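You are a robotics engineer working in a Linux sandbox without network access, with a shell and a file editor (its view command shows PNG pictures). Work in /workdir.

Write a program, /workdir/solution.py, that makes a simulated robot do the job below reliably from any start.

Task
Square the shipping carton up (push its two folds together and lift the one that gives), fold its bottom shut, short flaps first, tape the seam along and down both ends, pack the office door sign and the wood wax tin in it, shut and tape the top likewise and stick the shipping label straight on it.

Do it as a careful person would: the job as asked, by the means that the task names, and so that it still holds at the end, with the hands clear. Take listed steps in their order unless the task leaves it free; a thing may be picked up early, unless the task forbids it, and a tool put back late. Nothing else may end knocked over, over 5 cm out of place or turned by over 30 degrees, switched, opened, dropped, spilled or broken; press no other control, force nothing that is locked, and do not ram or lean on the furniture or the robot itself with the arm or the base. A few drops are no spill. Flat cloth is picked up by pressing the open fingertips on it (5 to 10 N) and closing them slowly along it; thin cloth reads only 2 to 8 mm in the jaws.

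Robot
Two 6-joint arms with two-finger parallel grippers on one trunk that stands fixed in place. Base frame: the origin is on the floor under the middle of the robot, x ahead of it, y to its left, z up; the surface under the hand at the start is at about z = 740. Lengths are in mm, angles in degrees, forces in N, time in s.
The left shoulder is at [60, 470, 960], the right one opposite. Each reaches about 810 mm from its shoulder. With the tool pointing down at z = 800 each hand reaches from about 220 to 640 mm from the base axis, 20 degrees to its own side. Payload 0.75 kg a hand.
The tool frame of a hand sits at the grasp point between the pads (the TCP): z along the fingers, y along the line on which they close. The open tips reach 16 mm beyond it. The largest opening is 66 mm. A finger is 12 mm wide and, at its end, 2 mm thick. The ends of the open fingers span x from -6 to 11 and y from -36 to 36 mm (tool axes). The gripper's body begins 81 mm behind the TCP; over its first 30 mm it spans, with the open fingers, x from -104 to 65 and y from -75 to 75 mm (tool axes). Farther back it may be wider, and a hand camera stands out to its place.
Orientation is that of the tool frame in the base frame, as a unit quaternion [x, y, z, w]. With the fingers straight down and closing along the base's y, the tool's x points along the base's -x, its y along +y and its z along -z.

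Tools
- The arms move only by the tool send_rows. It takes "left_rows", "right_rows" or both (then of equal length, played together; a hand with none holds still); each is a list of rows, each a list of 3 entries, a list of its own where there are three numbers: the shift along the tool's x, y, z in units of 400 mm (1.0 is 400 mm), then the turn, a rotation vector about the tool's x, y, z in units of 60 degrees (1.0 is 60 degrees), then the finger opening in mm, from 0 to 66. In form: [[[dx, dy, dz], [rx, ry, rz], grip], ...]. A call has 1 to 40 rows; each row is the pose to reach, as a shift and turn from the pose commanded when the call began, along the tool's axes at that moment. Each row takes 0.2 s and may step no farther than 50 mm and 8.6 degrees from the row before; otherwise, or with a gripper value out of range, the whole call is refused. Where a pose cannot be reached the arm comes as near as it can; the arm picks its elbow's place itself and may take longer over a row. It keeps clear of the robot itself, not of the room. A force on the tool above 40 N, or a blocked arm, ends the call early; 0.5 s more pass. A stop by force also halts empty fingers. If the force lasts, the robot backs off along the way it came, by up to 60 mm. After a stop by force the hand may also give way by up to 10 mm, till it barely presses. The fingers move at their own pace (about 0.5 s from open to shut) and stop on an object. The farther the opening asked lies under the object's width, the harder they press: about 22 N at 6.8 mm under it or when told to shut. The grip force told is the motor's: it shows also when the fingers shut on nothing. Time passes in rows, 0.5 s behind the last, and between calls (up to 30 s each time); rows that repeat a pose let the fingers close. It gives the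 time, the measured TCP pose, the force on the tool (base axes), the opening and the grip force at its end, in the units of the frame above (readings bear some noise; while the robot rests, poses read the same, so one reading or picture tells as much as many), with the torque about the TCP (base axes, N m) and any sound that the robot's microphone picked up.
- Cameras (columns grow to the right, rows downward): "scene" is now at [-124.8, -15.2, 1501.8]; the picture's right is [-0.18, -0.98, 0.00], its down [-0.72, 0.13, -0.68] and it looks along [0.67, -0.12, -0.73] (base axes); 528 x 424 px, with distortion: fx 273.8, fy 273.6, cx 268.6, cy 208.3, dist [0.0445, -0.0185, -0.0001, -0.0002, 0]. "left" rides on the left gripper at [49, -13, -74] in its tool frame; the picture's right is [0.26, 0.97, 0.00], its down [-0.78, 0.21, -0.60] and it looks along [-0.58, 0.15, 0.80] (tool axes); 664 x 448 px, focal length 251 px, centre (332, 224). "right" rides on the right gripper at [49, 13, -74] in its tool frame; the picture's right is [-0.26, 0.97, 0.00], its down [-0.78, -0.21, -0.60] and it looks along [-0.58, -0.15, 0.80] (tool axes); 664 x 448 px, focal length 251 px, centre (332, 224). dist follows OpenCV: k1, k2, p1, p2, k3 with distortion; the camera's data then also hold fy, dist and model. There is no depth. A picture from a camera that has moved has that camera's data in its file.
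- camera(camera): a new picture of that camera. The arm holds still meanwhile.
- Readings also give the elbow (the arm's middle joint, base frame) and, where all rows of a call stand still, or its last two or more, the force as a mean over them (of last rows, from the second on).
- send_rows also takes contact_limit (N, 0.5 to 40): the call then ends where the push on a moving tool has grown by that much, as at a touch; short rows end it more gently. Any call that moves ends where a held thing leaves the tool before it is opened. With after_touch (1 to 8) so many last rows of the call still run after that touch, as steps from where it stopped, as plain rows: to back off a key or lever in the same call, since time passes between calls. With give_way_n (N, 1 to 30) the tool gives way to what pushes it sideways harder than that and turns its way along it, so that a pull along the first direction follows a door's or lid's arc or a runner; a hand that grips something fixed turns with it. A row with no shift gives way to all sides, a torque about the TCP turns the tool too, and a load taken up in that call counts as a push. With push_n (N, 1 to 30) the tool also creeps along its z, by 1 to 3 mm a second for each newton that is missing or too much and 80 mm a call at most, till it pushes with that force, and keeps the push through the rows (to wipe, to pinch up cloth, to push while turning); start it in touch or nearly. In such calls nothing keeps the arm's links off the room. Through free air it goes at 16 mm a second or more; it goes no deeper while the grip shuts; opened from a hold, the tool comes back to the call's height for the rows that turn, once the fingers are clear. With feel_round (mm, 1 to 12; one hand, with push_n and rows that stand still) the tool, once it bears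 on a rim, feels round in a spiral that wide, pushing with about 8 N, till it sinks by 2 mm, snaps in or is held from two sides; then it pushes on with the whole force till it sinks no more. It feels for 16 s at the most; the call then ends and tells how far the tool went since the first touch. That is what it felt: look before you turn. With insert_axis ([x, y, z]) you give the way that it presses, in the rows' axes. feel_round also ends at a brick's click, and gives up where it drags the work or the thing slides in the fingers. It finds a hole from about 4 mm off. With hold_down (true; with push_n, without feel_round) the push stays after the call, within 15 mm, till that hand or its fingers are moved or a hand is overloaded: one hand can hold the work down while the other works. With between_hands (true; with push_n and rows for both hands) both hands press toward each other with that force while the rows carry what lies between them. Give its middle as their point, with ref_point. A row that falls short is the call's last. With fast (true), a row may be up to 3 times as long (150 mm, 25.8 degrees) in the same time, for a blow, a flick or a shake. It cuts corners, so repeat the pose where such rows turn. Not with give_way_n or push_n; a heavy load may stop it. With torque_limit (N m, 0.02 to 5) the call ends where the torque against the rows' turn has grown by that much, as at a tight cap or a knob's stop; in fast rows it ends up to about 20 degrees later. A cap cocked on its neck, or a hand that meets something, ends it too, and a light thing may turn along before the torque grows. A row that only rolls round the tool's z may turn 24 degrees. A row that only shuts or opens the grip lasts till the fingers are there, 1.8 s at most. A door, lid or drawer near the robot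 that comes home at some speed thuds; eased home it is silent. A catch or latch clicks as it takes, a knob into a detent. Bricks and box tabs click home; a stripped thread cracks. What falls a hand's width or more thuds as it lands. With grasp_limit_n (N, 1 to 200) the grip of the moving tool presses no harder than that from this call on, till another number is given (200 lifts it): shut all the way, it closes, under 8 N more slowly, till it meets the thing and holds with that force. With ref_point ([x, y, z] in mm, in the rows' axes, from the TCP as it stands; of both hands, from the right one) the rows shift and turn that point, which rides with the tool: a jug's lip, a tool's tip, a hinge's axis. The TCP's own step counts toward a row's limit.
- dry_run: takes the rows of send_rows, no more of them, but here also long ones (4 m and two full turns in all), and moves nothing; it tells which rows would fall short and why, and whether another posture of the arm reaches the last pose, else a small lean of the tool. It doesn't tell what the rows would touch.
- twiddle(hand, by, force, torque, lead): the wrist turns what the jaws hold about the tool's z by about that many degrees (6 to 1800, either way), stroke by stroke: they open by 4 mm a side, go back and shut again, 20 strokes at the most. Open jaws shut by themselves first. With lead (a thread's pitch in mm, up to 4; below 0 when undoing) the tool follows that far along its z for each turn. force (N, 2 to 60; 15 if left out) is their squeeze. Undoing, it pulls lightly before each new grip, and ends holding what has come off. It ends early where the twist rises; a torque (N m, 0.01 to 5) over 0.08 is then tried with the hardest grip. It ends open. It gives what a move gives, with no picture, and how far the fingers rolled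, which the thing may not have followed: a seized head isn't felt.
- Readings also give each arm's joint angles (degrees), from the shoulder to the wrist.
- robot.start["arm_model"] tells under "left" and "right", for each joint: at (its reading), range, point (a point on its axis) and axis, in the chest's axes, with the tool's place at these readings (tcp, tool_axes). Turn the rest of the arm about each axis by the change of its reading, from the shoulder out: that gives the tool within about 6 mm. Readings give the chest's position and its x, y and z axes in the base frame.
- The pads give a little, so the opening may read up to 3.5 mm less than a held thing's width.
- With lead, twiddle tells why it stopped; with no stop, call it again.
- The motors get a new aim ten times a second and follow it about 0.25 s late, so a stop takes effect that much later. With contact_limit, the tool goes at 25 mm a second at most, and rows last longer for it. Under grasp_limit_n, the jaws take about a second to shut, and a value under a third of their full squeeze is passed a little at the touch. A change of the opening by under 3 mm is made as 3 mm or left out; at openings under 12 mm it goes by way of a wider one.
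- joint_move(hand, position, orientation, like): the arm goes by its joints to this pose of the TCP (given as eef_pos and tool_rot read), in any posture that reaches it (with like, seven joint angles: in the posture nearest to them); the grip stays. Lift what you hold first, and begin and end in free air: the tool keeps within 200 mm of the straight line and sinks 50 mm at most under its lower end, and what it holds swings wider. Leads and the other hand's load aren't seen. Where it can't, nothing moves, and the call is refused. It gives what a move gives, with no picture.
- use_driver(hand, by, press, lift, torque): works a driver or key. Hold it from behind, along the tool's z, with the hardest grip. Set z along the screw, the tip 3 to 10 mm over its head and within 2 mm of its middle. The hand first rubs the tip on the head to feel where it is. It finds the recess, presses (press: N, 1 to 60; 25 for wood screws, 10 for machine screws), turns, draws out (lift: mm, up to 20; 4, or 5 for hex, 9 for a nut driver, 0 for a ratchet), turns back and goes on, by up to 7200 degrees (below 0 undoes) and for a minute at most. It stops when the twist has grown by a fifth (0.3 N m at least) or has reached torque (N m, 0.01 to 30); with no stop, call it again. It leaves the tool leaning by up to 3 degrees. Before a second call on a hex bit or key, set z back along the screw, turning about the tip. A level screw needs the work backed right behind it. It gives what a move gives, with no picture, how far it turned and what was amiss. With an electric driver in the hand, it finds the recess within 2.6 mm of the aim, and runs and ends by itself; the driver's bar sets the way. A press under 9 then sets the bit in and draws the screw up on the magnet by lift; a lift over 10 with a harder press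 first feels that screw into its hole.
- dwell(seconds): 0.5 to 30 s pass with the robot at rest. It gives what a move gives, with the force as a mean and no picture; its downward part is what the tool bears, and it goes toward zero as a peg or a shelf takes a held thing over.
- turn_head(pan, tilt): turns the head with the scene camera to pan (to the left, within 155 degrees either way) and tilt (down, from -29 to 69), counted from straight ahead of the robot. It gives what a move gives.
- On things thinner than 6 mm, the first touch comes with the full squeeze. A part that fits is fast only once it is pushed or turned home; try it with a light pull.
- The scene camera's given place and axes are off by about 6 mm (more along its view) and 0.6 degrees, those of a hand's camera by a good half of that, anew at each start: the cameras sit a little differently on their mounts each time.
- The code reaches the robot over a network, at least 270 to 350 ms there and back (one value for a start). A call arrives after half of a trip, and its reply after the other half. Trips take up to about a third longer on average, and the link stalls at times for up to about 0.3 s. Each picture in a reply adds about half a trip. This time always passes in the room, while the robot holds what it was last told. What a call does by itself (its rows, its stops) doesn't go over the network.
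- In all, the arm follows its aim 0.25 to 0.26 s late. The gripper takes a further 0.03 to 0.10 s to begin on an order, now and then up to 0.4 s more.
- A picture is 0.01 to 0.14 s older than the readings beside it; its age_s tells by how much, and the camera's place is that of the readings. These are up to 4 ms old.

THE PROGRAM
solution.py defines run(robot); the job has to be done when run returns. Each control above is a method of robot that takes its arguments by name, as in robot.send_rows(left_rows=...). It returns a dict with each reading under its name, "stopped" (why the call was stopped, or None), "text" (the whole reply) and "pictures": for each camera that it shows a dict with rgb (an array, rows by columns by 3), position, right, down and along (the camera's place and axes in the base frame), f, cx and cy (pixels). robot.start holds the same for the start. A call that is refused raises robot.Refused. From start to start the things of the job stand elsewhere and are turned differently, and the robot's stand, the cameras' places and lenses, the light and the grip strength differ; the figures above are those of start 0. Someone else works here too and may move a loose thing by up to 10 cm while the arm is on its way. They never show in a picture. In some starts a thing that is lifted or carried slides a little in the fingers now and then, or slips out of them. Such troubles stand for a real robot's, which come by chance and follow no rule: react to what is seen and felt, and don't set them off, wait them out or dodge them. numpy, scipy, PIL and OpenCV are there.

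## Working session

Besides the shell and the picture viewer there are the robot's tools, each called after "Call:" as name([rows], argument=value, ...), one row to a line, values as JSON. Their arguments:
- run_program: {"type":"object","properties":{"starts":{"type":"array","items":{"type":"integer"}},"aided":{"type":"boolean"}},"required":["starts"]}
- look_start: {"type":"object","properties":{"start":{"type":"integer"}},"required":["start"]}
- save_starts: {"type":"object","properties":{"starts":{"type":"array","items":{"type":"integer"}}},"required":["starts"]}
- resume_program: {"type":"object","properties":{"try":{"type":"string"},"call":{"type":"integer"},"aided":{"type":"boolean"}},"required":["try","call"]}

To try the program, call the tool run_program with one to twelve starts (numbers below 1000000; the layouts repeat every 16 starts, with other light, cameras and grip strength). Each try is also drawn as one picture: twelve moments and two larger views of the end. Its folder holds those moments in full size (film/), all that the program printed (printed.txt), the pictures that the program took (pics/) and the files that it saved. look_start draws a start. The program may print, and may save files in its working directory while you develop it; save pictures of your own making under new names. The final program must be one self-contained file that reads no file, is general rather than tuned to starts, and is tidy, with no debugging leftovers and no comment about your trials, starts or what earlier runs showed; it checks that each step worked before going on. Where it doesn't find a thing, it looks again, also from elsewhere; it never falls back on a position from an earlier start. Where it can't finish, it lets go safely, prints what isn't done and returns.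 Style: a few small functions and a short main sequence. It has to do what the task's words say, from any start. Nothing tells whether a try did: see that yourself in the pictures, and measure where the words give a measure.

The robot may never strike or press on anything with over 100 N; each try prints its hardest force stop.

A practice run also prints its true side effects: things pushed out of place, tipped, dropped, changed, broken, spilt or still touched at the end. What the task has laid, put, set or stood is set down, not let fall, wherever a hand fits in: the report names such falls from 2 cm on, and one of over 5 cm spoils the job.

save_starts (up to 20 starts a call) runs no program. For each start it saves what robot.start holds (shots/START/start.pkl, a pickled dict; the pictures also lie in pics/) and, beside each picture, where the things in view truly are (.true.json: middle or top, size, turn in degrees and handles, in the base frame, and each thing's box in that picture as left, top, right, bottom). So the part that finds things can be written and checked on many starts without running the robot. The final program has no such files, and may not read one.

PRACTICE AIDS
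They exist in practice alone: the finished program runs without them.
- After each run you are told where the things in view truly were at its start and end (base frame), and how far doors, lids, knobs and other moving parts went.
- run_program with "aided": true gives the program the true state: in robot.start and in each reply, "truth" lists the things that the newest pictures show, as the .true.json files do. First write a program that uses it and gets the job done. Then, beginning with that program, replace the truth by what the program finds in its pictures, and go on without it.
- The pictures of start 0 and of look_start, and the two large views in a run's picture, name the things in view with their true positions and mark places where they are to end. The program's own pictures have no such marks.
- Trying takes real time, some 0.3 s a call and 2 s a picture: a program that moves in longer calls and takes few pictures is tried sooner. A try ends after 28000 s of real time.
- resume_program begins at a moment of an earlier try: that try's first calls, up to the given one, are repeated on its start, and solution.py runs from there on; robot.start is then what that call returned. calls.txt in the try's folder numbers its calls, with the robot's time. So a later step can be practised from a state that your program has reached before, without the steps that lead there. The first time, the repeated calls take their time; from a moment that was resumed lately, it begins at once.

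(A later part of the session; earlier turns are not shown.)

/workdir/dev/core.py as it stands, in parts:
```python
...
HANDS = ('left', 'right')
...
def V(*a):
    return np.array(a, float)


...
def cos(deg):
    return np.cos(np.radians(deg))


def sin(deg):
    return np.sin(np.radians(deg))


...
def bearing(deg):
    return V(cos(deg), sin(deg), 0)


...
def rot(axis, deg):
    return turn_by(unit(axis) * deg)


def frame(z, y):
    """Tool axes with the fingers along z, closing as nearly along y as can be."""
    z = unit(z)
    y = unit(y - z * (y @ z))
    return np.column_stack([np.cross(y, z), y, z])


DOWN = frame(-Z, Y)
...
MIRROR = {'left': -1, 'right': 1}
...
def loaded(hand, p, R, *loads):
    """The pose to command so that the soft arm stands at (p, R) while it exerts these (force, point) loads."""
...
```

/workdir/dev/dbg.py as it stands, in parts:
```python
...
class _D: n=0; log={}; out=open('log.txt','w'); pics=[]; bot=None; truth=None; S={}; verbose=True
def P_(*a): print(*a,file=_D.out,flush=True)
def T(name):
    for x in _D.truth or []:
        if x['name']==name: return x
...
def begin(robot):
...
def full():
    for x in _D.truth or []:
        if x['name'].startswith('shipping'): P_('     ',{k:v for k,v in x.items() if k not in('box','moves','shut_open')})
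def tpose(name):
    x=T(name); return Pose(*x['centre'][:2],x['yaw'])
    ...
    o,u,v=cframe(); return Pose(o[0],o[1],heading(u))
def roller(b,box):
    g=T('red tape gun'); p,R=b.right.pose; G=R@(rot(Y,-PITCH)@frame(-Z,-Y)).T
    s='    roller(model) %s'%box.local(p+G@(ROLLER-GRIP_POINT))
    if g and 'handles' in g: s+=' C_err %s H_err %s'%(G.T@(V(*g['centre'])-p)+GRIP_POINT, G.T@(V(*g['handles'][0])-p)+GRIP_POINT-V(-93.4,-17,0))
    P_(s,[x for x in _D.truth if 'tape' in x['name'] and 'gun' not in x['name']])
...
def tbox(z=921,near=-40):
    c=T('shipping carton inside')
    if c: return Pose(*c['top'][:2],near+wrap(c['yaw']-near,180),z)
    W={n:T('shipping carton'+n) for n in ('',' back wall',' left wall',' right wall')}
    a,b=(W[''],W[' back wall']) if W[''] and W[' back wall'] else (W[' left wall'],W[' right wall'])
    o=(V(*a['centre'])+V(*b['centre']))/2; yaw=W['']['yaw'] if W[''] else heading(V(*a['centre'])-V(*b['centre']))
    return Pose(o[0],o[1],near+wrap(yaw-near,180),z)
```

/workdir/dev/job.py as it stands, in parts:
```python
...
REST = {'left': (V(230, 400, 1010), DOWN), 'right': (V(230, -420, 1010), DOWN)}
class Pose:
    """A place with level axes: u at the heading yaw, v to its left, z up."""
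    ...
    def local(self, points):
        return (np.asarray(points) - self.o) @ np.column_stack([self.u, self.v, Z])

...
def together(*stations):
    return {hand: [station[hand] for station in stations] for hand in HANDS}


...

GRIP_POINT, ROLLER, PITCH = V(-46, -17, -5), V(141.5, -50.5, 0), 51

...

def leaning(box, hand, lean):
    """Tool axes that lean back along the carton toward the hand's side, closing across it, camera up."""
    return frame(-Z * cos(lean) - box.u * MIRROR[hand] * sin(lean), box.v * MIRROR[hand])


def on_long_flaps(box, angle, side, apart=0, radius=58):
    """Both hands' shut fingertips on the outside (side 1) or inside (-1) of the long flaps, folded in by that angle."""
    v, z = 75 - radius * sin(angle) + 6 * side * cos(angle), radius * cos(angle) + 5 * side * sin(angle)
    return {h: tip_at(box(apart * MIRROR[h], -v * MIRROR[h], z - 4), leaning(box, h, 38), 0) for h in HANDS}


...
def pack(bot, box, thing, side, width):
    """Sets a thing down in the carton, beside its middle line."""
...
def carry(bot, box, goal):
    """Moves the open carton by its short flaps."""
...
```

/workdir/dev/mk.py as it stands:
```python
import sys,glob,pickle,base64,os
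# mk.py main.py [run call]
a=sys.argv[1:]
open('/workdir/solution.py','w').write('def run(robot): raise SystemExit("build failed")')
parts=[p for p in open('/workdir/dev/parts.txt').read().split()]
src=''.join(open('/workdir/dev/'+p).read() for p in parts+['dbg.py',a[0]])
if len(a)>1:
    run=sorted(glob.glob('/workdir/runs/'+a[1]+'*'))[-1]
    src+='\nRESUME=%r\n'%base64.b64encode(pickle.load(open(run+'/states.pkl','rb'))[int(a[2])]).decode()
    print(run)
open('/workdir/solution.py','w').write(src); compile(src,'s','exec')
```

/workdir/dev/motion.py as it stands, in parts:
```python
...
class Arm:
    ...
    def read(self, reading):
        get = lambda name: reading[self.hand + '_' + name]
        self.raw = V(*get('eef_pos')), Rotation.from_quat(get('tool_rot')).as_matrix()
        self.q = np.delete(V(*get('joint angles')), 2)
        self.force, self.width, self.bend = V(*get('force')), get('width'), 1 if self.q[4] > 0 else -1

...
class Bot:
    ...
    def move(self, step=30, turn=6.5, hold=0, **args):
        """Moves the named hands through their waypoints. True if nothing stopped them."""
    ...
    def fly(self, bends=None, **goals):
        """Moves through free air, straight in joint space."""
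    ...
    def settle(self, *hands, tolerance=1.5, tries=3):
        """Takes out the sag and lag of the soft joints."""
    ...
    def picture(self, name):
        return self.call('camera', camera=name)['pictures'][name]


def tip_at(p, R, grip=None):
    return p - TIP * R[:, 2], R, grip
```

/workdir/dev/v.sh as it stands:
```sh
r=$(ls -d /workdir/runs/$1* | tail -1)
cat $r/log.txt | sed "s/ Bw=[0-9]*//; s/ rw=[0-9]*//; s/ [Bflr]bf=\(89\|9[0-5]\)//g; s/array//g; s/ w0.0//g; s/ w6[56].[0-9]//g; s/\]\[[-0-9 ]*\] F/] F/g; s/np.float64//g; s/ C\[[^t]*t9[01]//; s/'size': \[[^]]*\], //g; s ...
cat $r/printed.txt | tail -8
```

View /tmp/m.png

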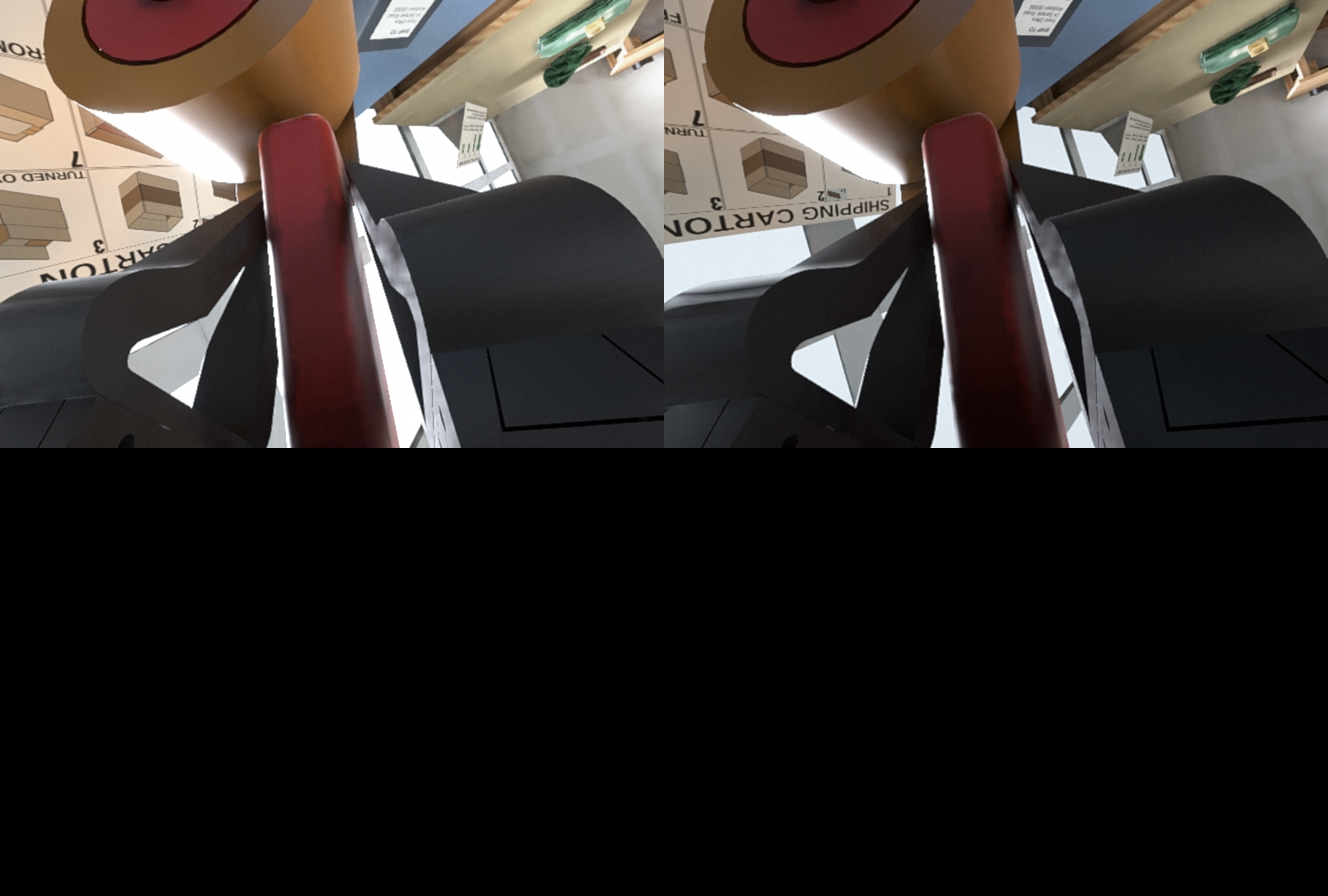

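```bash
cd /workdir; ls runs/032_start9/p*.png runs/035_start9/p*.png runs/037_start9/p*.png| sed 's/runs.//' | tr '\n' ' '; python3 - <<'E'
from PIL import Image
import glob
fs=['runs/032_start9/p181_scene.png','runs/035_start9/p188_scene.png','runs/035_start9/p195_left.png','runs/037_start9/p193_left.png']
W=Image.new('RGB',(1328,896))
for k,f in enumerate(fs[:4]):
    try: im=Image.open(f)
    except: im=Image.open(sorted(glob.glob(f[:16]+'p*scene.png'))[0])
    if 'scene' in f: im=im.crop((230,100,450,248)).resize((664,448),Image.LANCZOS)
    W.paste(im,((k%2)*664,(k//2)*448))
W.save('/tmp/m.png'); print(fs)
E
```

```text
032_start9/p172_scene.png 032_start9/p180_right.png 032_start9/p181_scene.png 032_start9/p183_right.png 032_start9/p186_right.png 032_start9/p187_scene.png 035_start9/p186_scene.png 035_start9/p189_scene.png 035_start9/p192_scene.png 035_start9/p194_scene.png 035_start9/p195_left.png 035_start9/p197_scene.png 035_start9/p200_left.png 035_start9/p202_scene.png 035_start9/p203_left.png 037_start9/p182_scene.png 037_start9/p190_scene.png 037_start9/p192_scene.png 037_start9/p193_left.png 037_start9/p195_scene.png 037_start9/p198_left.png 037_start9/p200_left.png ['runs/032_start9/p181_scene.png', 'runs/035_start9/p188_scene.png', 'runs/035_start9/p195_left.png', 'runs/037_start9/p193_left.png']
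```

View /tmp/m.png

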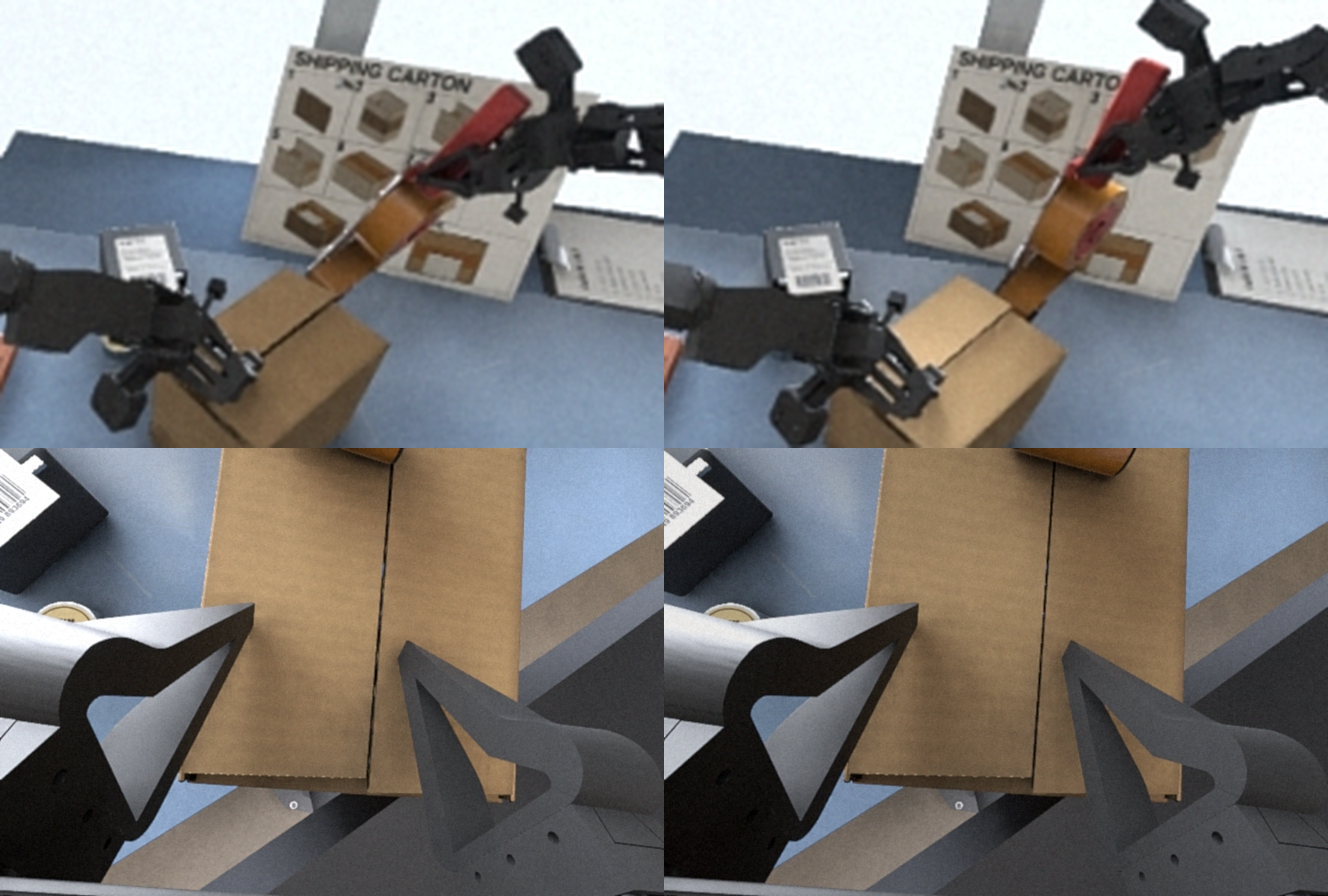

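```bash
cd /workdir; python3 - <<'E'
s=open('dev/job.py').read()
a=s.index('GRIP_POINT, ROLLER'); b=s.index('def leaning(')
s=s[:a]+s[b:]
s+='''

def fold_short_flaps(bot, box):
    """Bends both short flaps far past level, so that they spring back to about level."""
    def at(u, z):
        return {h: tip_at(box(u * MIRROR[h], 0, z - 8), frame(-Z, -box.u * MIRROR[h]), 0) for h in HANDS}

    arc = [(112 - r * sin(a) + 5 * cos(a), r * cos(a) + 4 * sin(a)) for a, r in ((0, 55), (30, 55), (45, 55), (60, 50), (75, 50))]
    bot.fly(**at(142, 130))
    bot.move(**at(142, 55))
    bot.settle(*HANDS, tolerance=4, tries=1)
    bot.move(**together(*[at(*p) for p in arc + [(70, -10), (75, -30), (80, -42), (86, -50), (92, -56), (98, -62)]]), step=8)
    bot.picture('scene')
    bot.move(**together(at(80, -30), at(80, 60), at(100, 140)), step=20)


def shut_long_flaps(bot, box):
    """Folds both long flaps down and leaves the left hand pressing on both, astride the seam."""
    bot.fly(**on_long_flaps(box, -22, 1, 10, 150))
    bot.move(**together(on_long_flaps(box, -35, 1, 0, 110), on_long_flaps(box, -48, 1, 0, 72)))
    bot.settle(*HANDS, tolerance=4, tries=1)
    bot.move(**together(*[on_long_flaps(box, a, 1, np.interp(a, (40, 80), (0, 35))) for a in range(-20, 101, 20)]), step=8)
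    bot.move(**{h: tip_at(box(35 * MIRROR[h], -20 * MIRROR[h], -16), leaning(box, h, 38)) for h in HANDS}, step=6)
    bot.picture('scene')
    R = leaning(box, 'left', 38)
    bot.move(left=[tip_at(box(-42, 20, 6), R), tip_at(box(-55, 0, 6), R, 44)], step=6, hold=1)
    bot.settle('left', tolerance=3, tries=2)
    bot.picture('left')
    bot.move(left=loaded('left', *tip_at(box(-55, 0, -3), R)[:2], (-Z * 14, box(-55))), step=6)
    bot.move(right=tip_at(box(90, -30, 120), leaning(box, 'right', 38)))


ROLLER = V(141.5, -50.5, 0)


class Taper:
    """The tape gun in the right hand."""

    def __init__(self, bot, box):
        self.bot, self.box, self.bias = bot, box, np.zeros(3)
        self.measure()

    def measure(self):
        pitch, x, z = tgrip(self.bot)
        self.axes, self.point = rot(Y, -pitch) @ frame(-Z, -Y), V(x, -17, z)

    def pose(self, u, z, slope, along=0, up=0):
        """The tool's pose with the roller at (u, z) on the seam, pushing with (along, up), the gun rising at that slope."""
        box = self.box
        x, y = box.u * cos(slope) - Z * sin(slope), box.u * sin(slope) + Z * cos(slope)
        G, roller = np.column_stack([x, y, np.cross(x, y)]), box(u, 0, z)
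        p = roller + G @ (self.point - ROLLER)
        p, R = loaded('right', p, G @ self.axes, (box.u * along + Z * up, roller), (Z * 5, p + (roller - p) * .42))
        return p + box(*self.bias) - box.o, R

    def roller(self):
        p, R = self.bot.right.pose
        return self.box.local(p + R @ self.axes.T @ (ROLLER - self.point))

    def go(self, *station, fix=(0, .7, 0), step=6, turn=3, hold=0):
        self.bot.move(right=self.pose(*station), step=step, turn=turn, hold=hold)
        self.bias -= (self.roller() - V(station[0], 0, station[1])) * V(*fix)
        P_('    roller', self.roller(), tgrip(self.bot))
        return self.roller()


def gun_grasp(gun):
    return gun(-43.4, -17, 23), rot(gun.v, -33) @ frame(-Z, -gun.v)


def take_gun(bot, gun):
    p, R = gun_grasp(gun)
    bot.fly(right=(p + Z * 110, R, 56))
    bot.move(right=(p + Z * 35,))
    bot.settle('right')
    bot.move(right=(p,), step=10)
    bot.move(right=(None, None, 0), hold=4)
    bot.move(right=[(p + Z * 60,), (p + Z * 280,)], step=15)


def return_gun(bot, gun):
    p, R = gun_grasp(gun)
    bot.fly(right=(p + Z * 280, R))
    bot.move(right=(p + Z * 90,), step=20)
    bot.move(right=(p + Z * 2,), step=6, hold=1)
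    bot.move(right=(None, None, 56), hold=2)
    bot.move(right=(p + Z * 130,))


def hold_aside(bot, box):
    """Moves the left hand off the seam, to hold the carton down by the far flap."""
    R = frame(-Z + bearing(box.yaw - 65), -bearing(box.yaw + 25))
    p = bot.left.pose[0]
    bot.move(left=[(p + Z * 40,), (p + Z * 60 - box.u * 40 + box.v * 100,)], step=20)
    bot.fly(left=tip_at(box(0, 62, 50), R, 0))
    bot.move(left=tip_at(box(0, 54, 14), R))
    bot.settle('left', tolerance=3, tries=1)
    bot.move(left=loaded('left', *tip_at(box(0, 54, -3), R)[:2], (-Z * 14, box(0, 54))), step=6)


def lay_tape(bot, box, push=7):
    """Rolls the tape up the far end wall, along the seam and down the near end wall."""
    gun = Taper(bot, box)
    bot.fly(right=gun.pose(200, 60, 100))
    bot.picture('right')
    gun.measure()
    gun.go(155, -48, 135, fix=(.5, .8, .8), step=20, turn=6)
    bot.picture('right')
    gun.go(122, -48, 135, -push, fix=(0, .7, .5), hold=1)
    wall = gun.go(122, -4, 130, -push)[0]
    for z in range(14, 60, 8):
        if gun.go(120, z, 118, -push)[0] < wall - 8:
            break
    gun.bias[2] *= .5
    gun.go(104, 12, 100, 0, -push)
    gun.go(40, 12, 80, 0, -push)
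    bot.picture('scene'); bot.picture('right')
    hold_aside(bot, box)
    gun.go(-40, 12, 70, 0, -push)
    top = gun.go(-100, 12, 55, 0, -push)[2]
    for u in range(-118, -165, -8):
        if gun.go(u, 12, 42, 0, -push)[2] < top - 9:
            break
    gun.go(-122, -2, 30, push)
    gun.go(-122, -55, 28, push)
    bot.picture('scene'); bot.picture('right')
    bot.move(right=[gun.pose(*s) for s in ((-150, -55, 28), (-175, -45, 40), (-170, 10, 55), (-120, 70, 70))], step=15)
    bot.move(left=(bot.left.pose[0] + Z * 90,))
'''
open('dev/job.py','w').write(s)
s=open('dev/dbg.py').read()
a=s.index('def roller(b'); b=s.index('CAMP=')
s=s[:a]+'''def tgrip(b):
    g=T('red tape gun')
    if g and 'handles' in g:
        p,R=b.right.pose; C=R.T@(V(*g['centre'])-p); H=R.T@(V(*g['handles'][0])-p); d=C-H
        pitch=np.degrees(np.arctan2(d[2],d[0])); A=rot(Y,-pitch)@frame(-Z,-Y); q=-(A@C)
        _D.S['grip']=V(pitch,q[0],q[2])
    return _D.S['grip']
'''+s[b:]
open('dev/dbg.py','w').write(s)
E
cat > dev/m2.py <<'E'
def run(robot):
    b=begin(robot); b.picture('scene'); tin=V(440,142,763)
    R=frame(-Z-Y,X); R=R if R[2,0]<0 else frame(-Z-Y,-X)
    b.fly(left=(V(380,300,1000),DOWN,66)); b.fly(left=(tin+V(0,90,90),R,66)); b.move(left=(tin+V(0,35,35),)); b.settle('left'); b.move(left=(tin-Z*5,),step=8); b.move(left=(None,None,0),hold=3)
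    g=V(330,330,763); b.move(left=[(tin+V(0,40,50),),(g+Z*50,),(g-Z*3,)],step=15); b.move(left=(None,None,66),hold=2); b.move(left=(g+Z*120,)); b.picture('scene')
    box=tbox(847,-90); t=tpose('wood wax tin'); t=Pose(*t.o[:2],-40)
    pack(b,box,t,1,54); b.fly(left=(*REST['left'],66)); b.picture('scene'); box=tbox(847,-90)
    carry(b,box,Pose(345,-80,-40,847)); b.picture('scene'); box=tbox(847,-40); P_(box.o,box.yaw)
    fold_short_flaps(b,box); b.picture('scene'); box=tbox(847,-40); P_(box.o,box.yaw)
    shut_long_flaps(b,box); b.picture('scene'); box=tbox(847,-40); P_(box.o,box.yaw)
    gun=tpose('red tape gun'); take_gun(b,gun); b.picture('scene')
    lay_tape(b,box); return_gun(b,gun); b.fly(left=(*REST['left'],66),right=(*REST['right'],66)); b.picture('scene'); full()
E
python3 dev/mk.py m2.py 051 300
```

```text
/workdir/runs/051_start9
```

Call:
resume_program(try="051_start9", call=300, aided=true)

```text
start 9: the program crashed; ended at 818 s after 80 calls; force stops 5, the hardest at 51 N; side effects: order box back top is still touched; order gun is still touched; picture: runs/052_start9/film.png
truly, at the start (base frame, mm): shipping carton middle [415.0, -100.0, 742.0], turned -73.0 degrees; office door sign middle [335.0, 72.0, 752.0], turned 10.0 degrees; shipping carton inside top [373.0, -113.0, 818.0], turned -73.0 degrees; wood wax tin middle [390.0, 204.0, 753.0], turned 66.0 degrees; shipping label middle [545.0, 128.0, 815.0], turned -69.0 degrees; shipping carton left bottom flap middle [324.0, -92.0, 748.0], turned to 0.0 degrees (shut 90.0, open 0.0); shipping carton front bottom flap middle [330.0, -126.0, 742.0], turned to 0.0 degrees (shut 90.0, open 0.0); shipping carton left wall middle [405.0, -67.0, 748.0], turned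 to 2.0 degrees (shut 90.0, open 0.0); shipping carton back bottom flap middle [374.0, -270.0, 751.0], turned to 0.0 degrees (shut 90.0, open 0.0); shipping carton back wall middle [459.0, -244.0, 751.0], turned to 178.0 degrees (shut 90.0, open 0.0); shipping carton left top flap middle [486.0, -42.0, 748.0], turned to 0.0 degrees (shut 90.0, open 0.0); shipping carton front top flap middle [500.0, -74.0, 742.0], turned to 0.0 degrees (shut 90.0, open 0.0); shipping carton back top flap middle [544.0, -218.0, 751.0], turned to 0.0 degrees (shut 90.0, open 0.0); label feeder middle [569.0, 138.0, 777.0], turned -69.0 degrees; red tape gun middle [476.0, -457.0, 769.0], turned 11.0 degrees
truly, at the end (base frame, mm): shipping carton middle [351.0, -156.0, 792.0], turned -175.0 degrees; office door sign middle [352.0, -126.0, 759.0], turned 7.0 degrees; wood wax tin middle [440.0, 142.0, 753.0], turned 62.0 degrees; shipping label middle [546.0, 127.0, 815.0], turned -68.0 degrees; shipping carton back top flap middle [341.0, -41.0, 843.0], turned to 90.3 degrees (shut 90.0, open 0.0); shipping carton right top flap middle [271.0, -85.0, 839.0], turned to 90.0 degrees (shut 90.0, open 0.0); red tape gun middle [509.0, -444.0, 1017.0], turned 8.0 degrees; shipping carton back wall middle [338.0, -3.0, 792.0], turned to 90.2 degrees (shut 90.0, open 0.0); shipping carton right wall middle [233.0, -88.0, 792.0], turned to 89.8 degrees (shut 90.0, open 0.0); shipping carton front top flap middle [350.0, -145.0, 880.0], turned to 15.9 degrees (shut 90.0, open 0.0); shipping carton left top flap middle [418.0, -73.0, 839.0], turned to 90.0 degrees (shut 90.0, open 0.0); shipping carton left bottom flap middle [418.0, -73.0, 745.0], turned to 89.7 degrees (shut 90.0, open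 0.0); shipping carton left wall middle [456.0, -70.0, 792.0], turned to 89.8 degrees (shut 90.0, open 0.0); label feeder middle [570.0, 137.0, 777.0], turned -68.0 degrees; leaflet middle [781.0, -224.0, 873.0], turned -97.0 degrees
truly, parts that move: shipping carton left bottom flap turns from 90 (shut) to 0 (open) degrees: 0 at the start, 0 to 91.9 on the way, 89.7 at the end; shipping carton front bottom flap turns from 90 (shut) to 0 (open) degrees: 0 at the start, 0 to 90.1 on the way, 90 at the end; shipping carton left wall turns from 90 (shut) to 0 (open) degrees: 2 at the start, 2 to 89.9 on the way, 89.8 at the end; shipping carton back bottom flap turns from 90 (shut) to 0 (open) degrees: 0 at the start, 0 to 90 on the way, 90 at the end; shipping carton back wall turns from 90 (shut) to 0 (open) degrees: 178 at the start, 90.1 to 178 on the way, 90.2 at the end; shipping carton left top flap turns from 90 (shut) to 0 (open) degrees: 0 at the start, 0 to 149.9 on the way, 90 at the end; shipping carton front top flap turns from 90 (shut) to 0 (open) degrees: 0 at the start, -29.7 to 34.8 on the way, 15.9 at the end; shipping carton back top flap turns from 90 (shut) to 0 (open) degrees: 0 at the start, -47.5 to 90.3 on the way, 90.3 at the end
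Traceback (most recent call last):
  File "solution.py", line 855, in run
    lay_tape(b,box); return_gun(b,gun); b.fly(left=(*REST['left'],66),right=(*REST['right'],66)); b.picture('scene'); full()
    ~~~~~~~~^^^^^^^
  File "solution.py", line 711, in lay_tape
    bot.fly(right=gun.pose(200, 60, 100))
    ~~~~~~~^^^^^^^^^^^^^^^^^^^^^^^^^^^^^^
  File "solution.py", line 287, in fly
    paths = {h: self.arms[h].arc(*goal) for h, goal in goals.items()}
                ~~~~~~~~~~~~~~~~^^^^^^^
  File "solution.py", line 200, in arc
    raise Trouble('the %s hand cannot reach %s' % (self.hand, p.round()))
<run_path>.Trouble: the right hand cannot reach [ 609.  -46. 1092.]
```

```bash
cd /workdir; dev/v.sh 052 170 | tail -n +16 | grep -v "^ *{'name': 'ship" ; CZ=840 python3 dev/show.py - - 5 0.42
```

```text
#319 691s L[460 121 841] e[ 1 -1  1] F[0 2 0]  Btf=-22 ftf=-12 ltf=7 rtf=2
#320 694s L[463 113 832] e[ 1 -2  0] F[0 2 3] STOP row 9 (left hand): the force on the tool passed its limit at 51  Btf=-22 ftf=-12 ltf=7 rtf=4
#321 696s L[462 114 832] e[ 0 -2  0] F[-4  2  2]  Btf=-22 ftf=-12 ltf=7 rtf=3
#322 698s L[436 137 979] e[ -4  -5 -11] F[ 0  0 -3]  Btf=-22 ftf=-12 ltf=7 rtf=2
#323 701s L[363  -8 971] e[ 1  1 -1] F[-4  5 -1]  Btf=-22 ftf=-12 ltf=7 rtf=2
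#324 703s L[365 -12 873] e[ 3 -3  6] F[ 0 -1  2]  Btf=-22 ftf=-12 ltf=7 rtf=2
#325 704s L[363  -8 860] e[ 1  1 -7] F[ 2 -3  1]  Btf=-22 ftf=-12 ltf=7 rtf=2
#328 708s L[395 -14 802] e[2 1 0] F[ 1 -1  1]  Btf=-22 ftf=-12 ltf=7 rtf=2
#330 710s L[394 -15 764] e[ 1  0 -1] F[ 1 -1  1]  Btf=-22 ftf=-12 ltf=7 rtf=2
{'name': 'office door sign', 'centre': [335.0, -21.0, 759.0], 'yaw': -109.0, 'tilt': 0, 'foot_top_z': [747.0, 771.0]} {'name': 'wood wax tin', 'centre': [440.0, 142.0, 75
#333 713s L[397 -15 767] e[4 0 2] F[0 2 5] w62.3  Btf=-22 ftf=-12 ltf=7 rtf=1
#334 718s L[356  -9 955] e[ -7   0 -22] F[ 0  0 -2] w62.7  Btf=-22 ftf=-12 ltf=7 rtf=1
{'name': 'office door sign', 'centre': [320.0, -17.0, 759.0], 'yaw': -105.0, 'tilt': 0, 'foot_top_z': [747.0, 771.0]} {'name': 'wood wax tin', 'centre': [440.0, 142.0, 75
#337 724s L[ 249  379 1017] e[ 0 -3 -3] F[ 2 -1  1]  ftf=-12 ltf=7 rtf=1
#338 725s L[ 230  398 1007] e[ 0 -2 -3] F[ 2 -1  1]  ftf=-12 ltf=7 rtf=1
#340 729s L[ 350  263 1031] e[-2  4 -7] F[-3  1 -1] w55.9 R[ 331 -135  960] e[-1 -5 -7] F[-1 -3  0] w55.9  Btf=-22 ftf=-12 ltf=7 rtf=1
#341 734s L[395  82 957] e[  0   4 -10] F[-4  5 -2] w55.9 R[ 331 -135  960] e[-1 -4 -7] F[-2 -2  0] w55.9  Btf=-22 ftf=-12 ltf=7 rtf=1
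#342 735s L[396  81 888] e[ 0  3 -5] F[ 0 -2  1] w55.9 R[ 332 -134  890] e[ 0 -4 -3] F[1 1 1] w55.9  Btf=-22 ftf=-12 ltf=7 rtf=1
#343 736s L[395  81 888] e[-1  3 -5] F[-3  3 -1] w55.9 R[ 332 -132  889] e[ 0 -2 -4] F[-2 -2  0] w55.9  Btf=-22 ftf=-12 ltf=7 rtf=1
#344 738s L[396  82 888] e[ 0  3 -5] F[-3  5  0] w2.7 R[ 331 -133  889] e[-1 -2 -4] F[-2 -3  3] w2.7  Btf=-22 ftf=-12 ltf=3
#345 743s L[262  -6 903] e[ 1  4 -6] F[-2  7 -2] w2.7 R[ 427 -153  901] e[-1 -3 -8] F[-3 -5 -2] w2.7  Btf=-22 ftf=-12 ltf=3
#346 745s L[263  -8 890] e[1 2 0] F[-2  3  2] w2.7 R[ 431 -154  889] e[ 2 -4 -1] F[-1 -2 10] w2.7  Btf=-22 ftf=-12 ltf=2
#347 747s L[263 -10 888] e[ 1  0 -2] F[ 1 -1  1] w39.5 R[ 430 -151  886] e[ 1 -1 -4] F[0 0 1] w39.5  Btf=-22 ftf=-12 ltf=7
#348 748s L[262  -9 950] e[  1   1 -17] F[ 1  1 -2] w39.5 R[ 427 -151  947] e[ -1  -1 -20] F[ 1  0 -2] w39.5  Btf=-22 ftf=-12 ltf=7
[352. -89. 847.] -41.0
#350 750s L[247   5 967] e[  2   1 -18] F[ 3 -6  1] R[ 457 -185  968] e[ -2  -3 -17] F[-2 -1 -2]  Btf=-22 ftf=-12 ltf=7
#351 752s L[246   6 906] e[ 1  2 -4] F[0 0 2] R[ 460 -185  905] e[ 1 -2 -5] F[0 1 2]  Btf=-22 ftf=-12 ltf=7
#352 753s L[245   6 905] e[ 1  2 -5] F[-1  2  0] R[ 459 -185  904] e[ 0 -3 -6] F[0 0 0]  Btf=-22 ftf=-12 ltf=7
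#353 759s L[288 -35 808] e[  9 -10  15] F[  7 -12  12] R[ 419 -132  808] e[-7 21 15] F[-3  4 14]  Btf=-30 ftf=-10 ltf=150 rtf=143
#355 763s L[279 -23 973] e[  2   1 -22] F[ 1  0 -2] R[ 424 -153  978] e[ -4   2 -17] F[ 0  1 -2]  Btf=-22 ftf=-10 ltf=82 rtf=80
[350. -95. 847.] -44.0
#357 771s L[428  15 971] e[ -3  -2 -21] F[ 3 -5  0] R[ 269 -207  983] e[ 0  0 -9] F[ 3  1 -1]  Btf=-22 ftf=-10 ltf=82 rtf=80
#358 772s L[436  11 894] e[ 1  4 -6] F[1 0 2] R[ 266 -200  898] e[ 1 -3 -2] F[0 0 2]  Btf=-22 ftf=-10 ltf=82 rtf=80
#359 774s L[432  10 892] e[-3  3 -8] F[-1  3  0] R[ 263 -198  897] e[-2 -1 -3] F[-2 -1  1]  Btf=-22 ftf=-10 ltf=82 rtf=80
#360 778s L[410 -21 907] e[-1 -4  6] F[-2  5  1] R[ 347 -139  902] e[-1  3  2] F[ 0 -1  4] STOP row 21 (right hand): the force on the tool passed its limit at 4 Btf=15 ft
#361 782s L[409 -24 904] e[-1 -4  6] F[-2  4  1] R[ 349 -137  901] e[-1  3  2] F[-2 -3  5] STOP row 12 (right hand): the force on the tool passed its limit at 4 Btf=18 ft
#363 787s L[324 -46 878] e[21  3 13] F[5 0 4] w43.3  Btf=67 ftf=35 ltf=88 lw=90 rtf=88
#364 788s L[313 -50 874] e[10  0  8] F[2 4 5] w43.7  Btf=71 ftf=34 ltf=88 lw=90 rtf=88
#365 789s L[304 -53 869] e[ 1 -3  3] F[4 0 5] w43.7  Btf=76 ftf=34 ltf=89 lw=90 rtf=89
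#367 792s L[297 -53 851] e[ -2 -16  22] F[ 1  1 16] w44.8  Btf=90 ftf=32 ltf=90 lw=90 rtf=90
#368 794s R[ 397 -182  973] e[-4  4 -6] F[ 0  1 -1]  Btf=90 ftf=16 ltf=90 lw=90 rtf=90
[344.5 -79.5 847. ] 5.0
#371 801s R[ 471 -379  873] e[ -4   2 -12] F[ 3  0 -2] w55.9  Btf=90 ftf=16 ltf=90 lw=90 rtf=90
#372 804s R[ 456 -464  863] e[ -3   3 -10] F[ 3  0 -1] w55.9  Btf=90 ftf=16 ltf=90 lw=90 rtf=90
#373 806s R[ 457 -465  795] e[-2  2 -3] F[-1  0  0] w55.9  Btf=90 ftf=16 ltf=90 lw=90 rtf=90
#374 807s R[ 459 -468  796] e[-1 -1 -2] F[0 0 1] w55.9  Btf=90 ftf=16 ltf=90 lw=90 rtf=90
#375 808s R[ 460 -469  797] e[ 0 -2 -1] F[ 1 -1 -2] w55.9  Btf=90 ftf=16 ltf=90 lw=90 rtf=90
#376 809s R[ 460 -469  797] e[ 0 -2 -1] F[1 1 0] w55.9  Btf=90 ftf=16 ltf=90 lw=90 rtf=90
#377 811s R[ 458 -469  765] e[-2 -2  2] F[-2  0  2] w55.9  Btf=90 ftf=16 ltf=90 lw=90 rtf=90
#378 813s R[ 458 -468  764] e[-2 -1  1] F[-2  0  3] w22.0  Btf=90 ftf=16 ltf=90 lw=90 rtf=90
#379 818s R[ 458 -467 1023] e[ -2   0 -20] F[ 0  0 -6] w22.0  Btf=90 ftf=16 ltf=90 lw=90 rtf=90
    bot.fly(right=gun.pose(200, 60, 100))
    ~~~~~~~^^^^^^^^^^^^^^^^^^^^^^^^^^^^^^
  File "solution.py", line 287, in fly
    paths = {h: self.arms[h].arc(*goal) for h, goal in goals.items()}
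                ~~~~~~~~~~~~~~~~^^^^^^^
  File "solution.py", line 200, in arc
    raise Trouble('the %s hand cannot reach %s' % (self.hand, p.round()))
<run_path>.Trouble: the right hand cannot reach [ 609.  -46. 1092.]
/workdir/runs/052_start9 16
```

View /tmp/m.png

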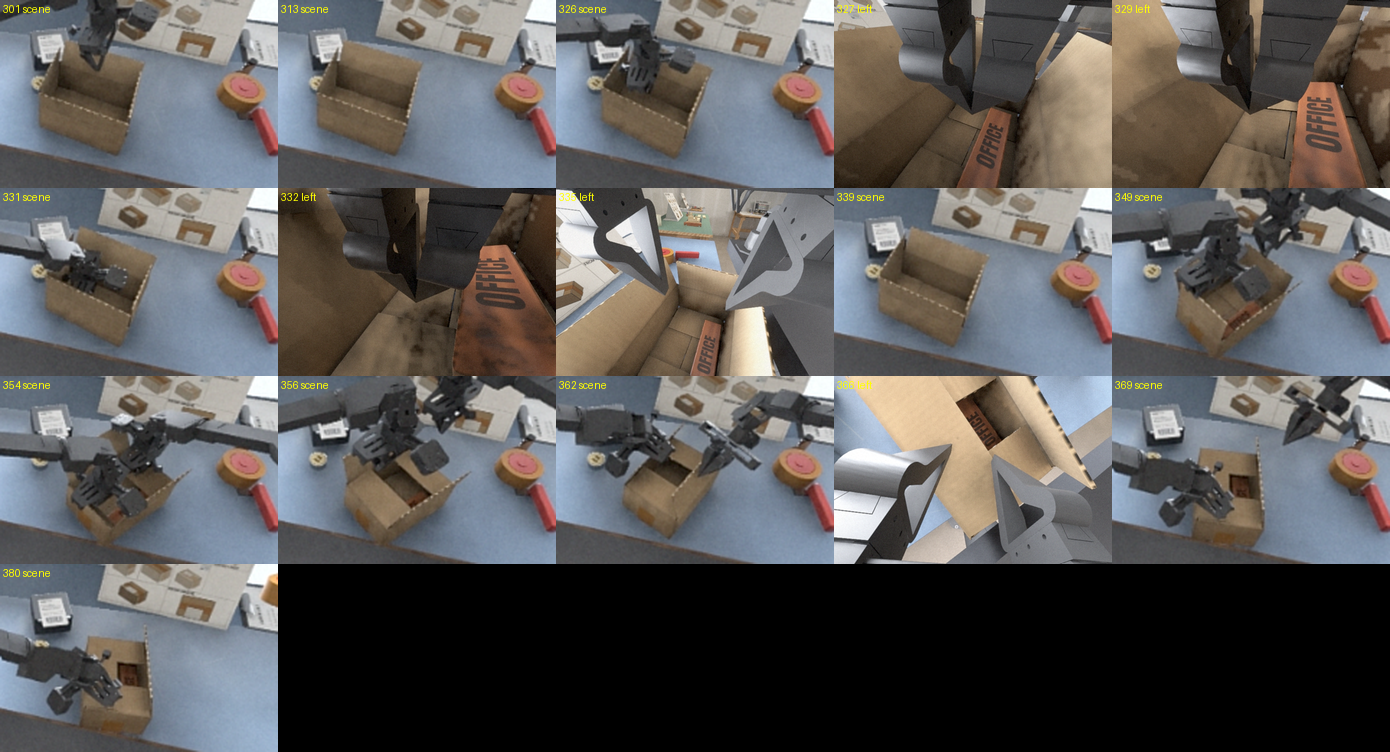

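```bash
cd /workdir; python3 - <<'E'
s=open('dev/job.py').read()
s=s.replace("leaning(box, h, 38), 0) for h in HANDS}","leaning(box, h, 42), 0) for h in HANDS}")
a=s.index("    bot.move(**together(*[on_long_flaps(box, a, 1, np.interp"); b=s.index("    bot.picture('scene')\n    R = leaning(box, 'left', 38)")
s=s[:a]+'''    for a0 in (-20,20,60):
        bot.move(**together(*[on_long_flaps(box, a, 1, np.interp(a, (20, 60, 100), (-12, -3, 12))) for a in (a0+20,a0+40)]), step=8)
    bot.move(**{h: tip_at(box(22 * MIRROR[h], -20 * MIRROR[h], -16), leaning(box, h, 42)) for h in HANDS}, step=6)
'''+s[b:]
s=s.replace("on_long_flaps(box, -35, 1, 0, 110), on_long_flaps(box, -48, 1, 0, 72)","on_long_flaps(box, -35, 1, -12, 110), on_long_flaps(box, -48, 1, -12, 72)")
open('dev/job.py','w').write(s)
E
cat > dev/m2.py <<'E'
def run(robot):
    b=begin(robot); b.picture('scene'); box=tbox(847,-40); P_(box.o,box.yaw)
    shut_long_flaps(b,box); b.picture('scene'); box=tbox(847,-40); P_(box.o,box.yaw)
    gun=tpose('red tape gun'); take_gun(b,gun); b.picture('scene')
    lay_tape(b,box); return_gun(b,gun); b.fly(left=(*REST['left'],66),right=(*REST['right'],66)); b.picture('scene'); full()
E
python3 dev/mk.py m2.py 052 356
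```

```text
/workdir/runs/052_start9
```

Call:
resume_program(try="052_start9", call=356, aided=true)

```text
start 9: the program crashed; ended at 832 s after 33 calls; force stops 5, the hardest at 51 N; side effects: order box back top is still touched; order box front top is still touched; picture: runs/053_start9/film.png
truly, at the start (base frame, mm): shipping carton middle [415.0, -100.0, 742.0], turned -73.0 degrees; office door sign middle [335.0, 72.0, 752.0], turned 10.0 degrees; shipping carton inside top [373.0, -113.0, 818.0], turned -73.0 degrees; wood wax tin middle [390.0, 204.0, 753.0], turned 66.0 degrees; shipping label middle [545.0, 128.0, 815.0], turned -69.0 degrees; shipping carton left bottom flap middle [324.0, -92.0, 748.0], turned to 0.0 degrees (shut 90.0, open 0.0); shipping carton front bottom flap middle [330.0, -126.0, 742.0], turned to 0.0 degrees (shut 90.0, open 0.0); shipping carton left wall middle [405.0, -67.0, 748.0], turned to 2.0 degrees (shut 90.0, open 0.0); shipping carton back bottom flap middle [374.0, -270.0, 751.0], turned to 0.0 degrees (shut 90.0, open 0.0); shipping carton back wall middle [459.0, -244.0, 751.0], turned to 178.0 degrees (shut 90.0, open 0.0); shipping carton left top flap middle [486.0, -42.0, 748.0], turned to 0.0 degrees (shut 90.0, open 0.0); shipping carton front top flap middle [500.0, -74.0, 742.0], turned to 0.0 degrees (shut 90.0, open 0.0); shipping carton back top flap middle [544.0, -218.0, 751.0], turned to 0.0 degrees (shut 90.0, open 0.0); label feeder middle [569.0, 138.0, 777.0], turned -69.0 degrees; red tape gun middle [476.0, -457.0, 769.0], turned 11.0 degrees
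truly, at the end (base frame, mm): shipping carton middle [339.0, -153.0, 792.0], turned 150.0 degrees; wood wax tin middle [440.0, 142.0, 753.0], turned 62.0 degrees; shipping label middle [546.0, 127.0, 815.0], turned -68.0 degrees; shipping carton right top flap middle [313.0, -49.0, 839.0], turned to 89.6 degrees (shut 90.0, open 0.0); shipping carton right wall middle [279.0, -30.0, 792.0], turned to 89.4 degrees (shut 90.0, open 0.0); shipping carton front top flap middle [358.0, -120.0, 846.0], turned to 85.0 degrees (shut 90.0, open 0.0); shipping carton back top flap middle [395.0, -52.0, 845.0], turned to 87.5 degrees (shut 90.0, open 0.0); shipping carton back wall middle [414.0, -18.0, 792.0], turned to 90.6 degrees (shut 90.0, open 0.0); shipping carton front bottom flap middle [358.0, -120.0, 742.0], turned to 90.0 degrees (shut 90.0, open 0.0); shipping carton left bottom flap middle [441.0, -122.0, 745.0], turned to 89.7 degrees (shut 90.0, open 0.0); leaflet middle [781.0, -224.0, 873.0], turned -97.0 degrees; label feeder middle [570.0, 137.0, 777.0], turned -68.0 degrees; red tape gun middle [499.0, -451.0, 769.0], turned 9.0 degrees
truly, parts that move: shipping carton left bottom flap turns from 90 (shut) to 0 (open) degrees: 0 at the start, 0 to 89.9 on the way, 89.7 at the end; shipping carton front bottom flap turns from 90 (shut) to 0 (open) degrees: 0 at the start, 0 to 90.2 on the way, 90 at the end; shipping carton left wall turns from 90 (shut) to 0 (open) degrees: 2 at the start, 2 to 89.4 on the way, 89.4 at the end; shipping carton back bottom flap turns from 90 (shut) to 0 (open) degrees: 0 at the start, 0 to 90 on the way, 90 at the end; shipping carton back wall turns from 90 (shut) to 0 (open) degrees: 178 at the start, 90.6 to 178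 on the way, 90.6 at the end; shipping carton left top flap turns from 90 (shut) to 0 (open) degrees: 0 at the start, 0 to 149.9 on the way, 90 at the end; shipping carton front top flap turns from 90 (shut) to 0 (open) degrees: 0 at the start, -12.2 to 90.3 on the way, 85 at the end; shipping carton back top flap turns from 90 (shut) to 0 (open) degrees: 0 at the start, -30.7 to 90.3 on the way, 87.5 at the end
Traceback (most recent call last):
  File "solution.py", line 849, in run
    lay_tape(b,box); return_gun(b,gun); b.fly(left=(*REST['left'],66),right=(*REST['right'],66)); b.picture('scene'); full()
    ~~~~~~~~^^^^^^^
  File "solution.py", line 715, in lay_tape
    gun.go(155, -48, 135, fix=(.5, .8, .8), step=20, turn=6)
    ~~~~~~^^^^^^^^^^^^^^^^^^^^^^^^^^^^^^^^^^^^^^^^^^^^^^^^^^
  File "solution.py", line 669, in go
    self.bot.move(right=self.pose(*station), step=step, turn=turn, hold=hold)
    ~~~~~~~~~~~~~^^^^^^^^^^^^^^^^^^^^^^^^^^^^^^^^^^^^^^^^^^^^^^^^^^^^^^^^^^^^
  File "solution.py", line 254, in move
    if not self.play({h: d[:n] for h, d in dense.items()}, args):
           ~~~~~~~~~^^^^^^^^^^^^^^^^^^^^^^^^^^^^^^^^^^^^^^^^^^^^
  File "solution.py", line 777, in play
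    r=_play(self,dense,options); _mark()
  File "solution.py", line 260, in play
    sent = {h: [self.arms[h].sent] + [self.arms[h].command(p, R) for p, R, _ in d] for h, d in dense.items()}
                                      ~~~~~~~~~~~~~~~~~~~~^^^^^^
  File "solution.py", line 184, in command
    p, R = self.shifted((p, R), -1)
           ~~~~~~~~~~~~^^^^^^^^^^^^
  File "solution.py", line 176, in shifted
    raise Trouble('the %s hand cannot reach %s' % (self.hand, pose[0].round()))
<run_path>.Trouble: the right hand cannot reach [ 587. -145.  966.]
```

```bash
cd /workdir; dev/v.sh 053 170 | grep -v "^ *{'name': 'ship" | sed 's/ [Bflr]tf=\(89\|9[0-5]\)//g; s/ lw=90//' | awk '/^    roller/{printf "%s\n",$0;next}{printf "\n%s",$0}' | grep -v '^$'; CZ=840 python3 dev/show.py - - 4 0.5
```

```text
[350. -95. 847.] -44.0
#358 770s L[392  -9 963] e[ -3  -2 -22] F[ 4 -5  1] R[ 275 -207  982] e[  0   0 -10] F[3 1 0]  Btf=-22 ftf=-10 ltf=82 rtf=80
#359 772s L[428  16 971] e[ -3  -2 -21] F[ 4 -4 -1] R[ 270 -208  983] e[ 0  0 -9] F[2 2 0]  Btf=-22 ftf=-10 ltf=82 rtf=80
#360 774s L[446   4 893] e[ 3  5 -6] F[1 0 0] R[ 259 -193  896] e[ 2 -3 -3] F[0 0 2]  Btf=-22 ftf=-10 ltf=82 rtf=80
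#361 775s L[441   0 893] e[-2  1 -7] F[-1  2  2] R[ 255 -190  896] e[-2 -1 -3] F[-1 -2  1]  Btf=-22 ftf=-10 ltf=82 rtf=80
#362 778s L[410 -37 905] e[17 15 -6] F[ 0 10  2] R[ 303 -145  904] e[-4 -7 -7] F[-6 -7  0]  Btf=12 ftf=17 ltf=83 lw=89 rtf=80
#363 780s L[424 -30 906] e[-3 -5  6] F[0 2 4] R[ 334 -136  903] e[-2  3  3] F[ 2 -2  4] STOP row 6 (right hand): the force on the tool passed its limit at 43 Btf=15 ftf=2
#364 783s L[424 -31 905] e[-3 -5  6] F[-2  4  2] R[ 340 -132  899] e[-2  3  3] F[-2 -3  3] STOP row 11 (right hand): the force on the tool passed its limit at 4 Btf=18 ft
#365 788s L[362 -57 865] e[22  1 22] F[5 0 6] R[ 350 -121  859] e[-10  11  17] F[-8 -5 14]  Btf=77 lw=89
#367 791s L[319 -50 872] e[15  0  6] F[ 6 -3  2] w44.8  Btf=69 lw=89
#368 792s L[311 -50 868] e[8 0 3] F[ 5 -3  2] w44.8  Btf=75 lw=89
#369 793s L[302 -50 865] e[-1  0 -1] F[ 6 -4  1] w44.8  Btf=79 lw=89
#371 796s L[293 -48 851] e[ -5 -11  22] F[ 3  1 15] w44.5  lw=89
#372 798s R[ 396 -182  973] e[-5  4 -6] F[ 0  1 -2]  lw=89
[377. -85. 847.] -30.0
#375 805s R[ 471 -379  873] e[ -4   2 -11] F[ 4  0 -2] w55.9  lw=89
#376 808s R[ 456 -464  863] e[ -3   3 -10] F[ 3  0 -1] w55.9  lw=89
#377 810s R[ 458 -465  796] e[-1  2 -2] F[0 1 1] w55.9  lw=89
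#378 811s R[ 459 -466  797] e[-1  1 -1] F[0 1 1] w55.9  lw=89
#379 812s R[ 459 -468  797] e[-1 -1 -1] F[-1  0  1] w55.9  lw=89
#380 813s R[ 460 -469  797] e[ 0 -2 -1] F[1 0 0] w55.9  lw=89
#381 815s R[ 458 -470  764] e[-2 -3  1] F[-1 -1  1] w55.9  lw=89
#382 817s R[ 457 -470  763] e[-2 -3  0] F[-1  0  0] w22.0  lw=89
#383 820s R[ 454 -466  825] e[ 3 -2  4] F[1 0 0] STOP row 5 (right hand): the held thing left the tool; the commanded  lw=89
#386 826s R[ 558 -367  931] e[ -4  -3 -10] F[-3  0  1]  Btf=88 ftf=87 lw=89
#387 830s R[ 583 -281 1061] e[ -1  -3 -13] F[-4 -1 -1]  Btf=88 ftf=85 lw=89
#388 831s R[ 578 -269 1085] e[ -1  -3 -13] F[-4 -1 -1]  Btf=88 ftf=85 lw=89
    sent = {h: [self.arms[h].sent] + [self.arms[h].command(p, R) for p, R, _ in d] for h, d in dense.items()}
                                      ~~~~~~~~~~~~~~~~~~~~^^^^^^
  File "solution.py", line 184, in command
    p, R = self.shifted((p, R), -1)
           ~~~~~~~~~~~~^^^^^^^^^^^^
  File "solution.py", line 176, in shifted
    raise Trouble('the %s hand cannot reach %s' % (self.hand, pose[0].round()))
<run_path>.Trouble: the right hand cannot reach [ 587. -145.  966.]
/workdir/runs/053_start9 6
```

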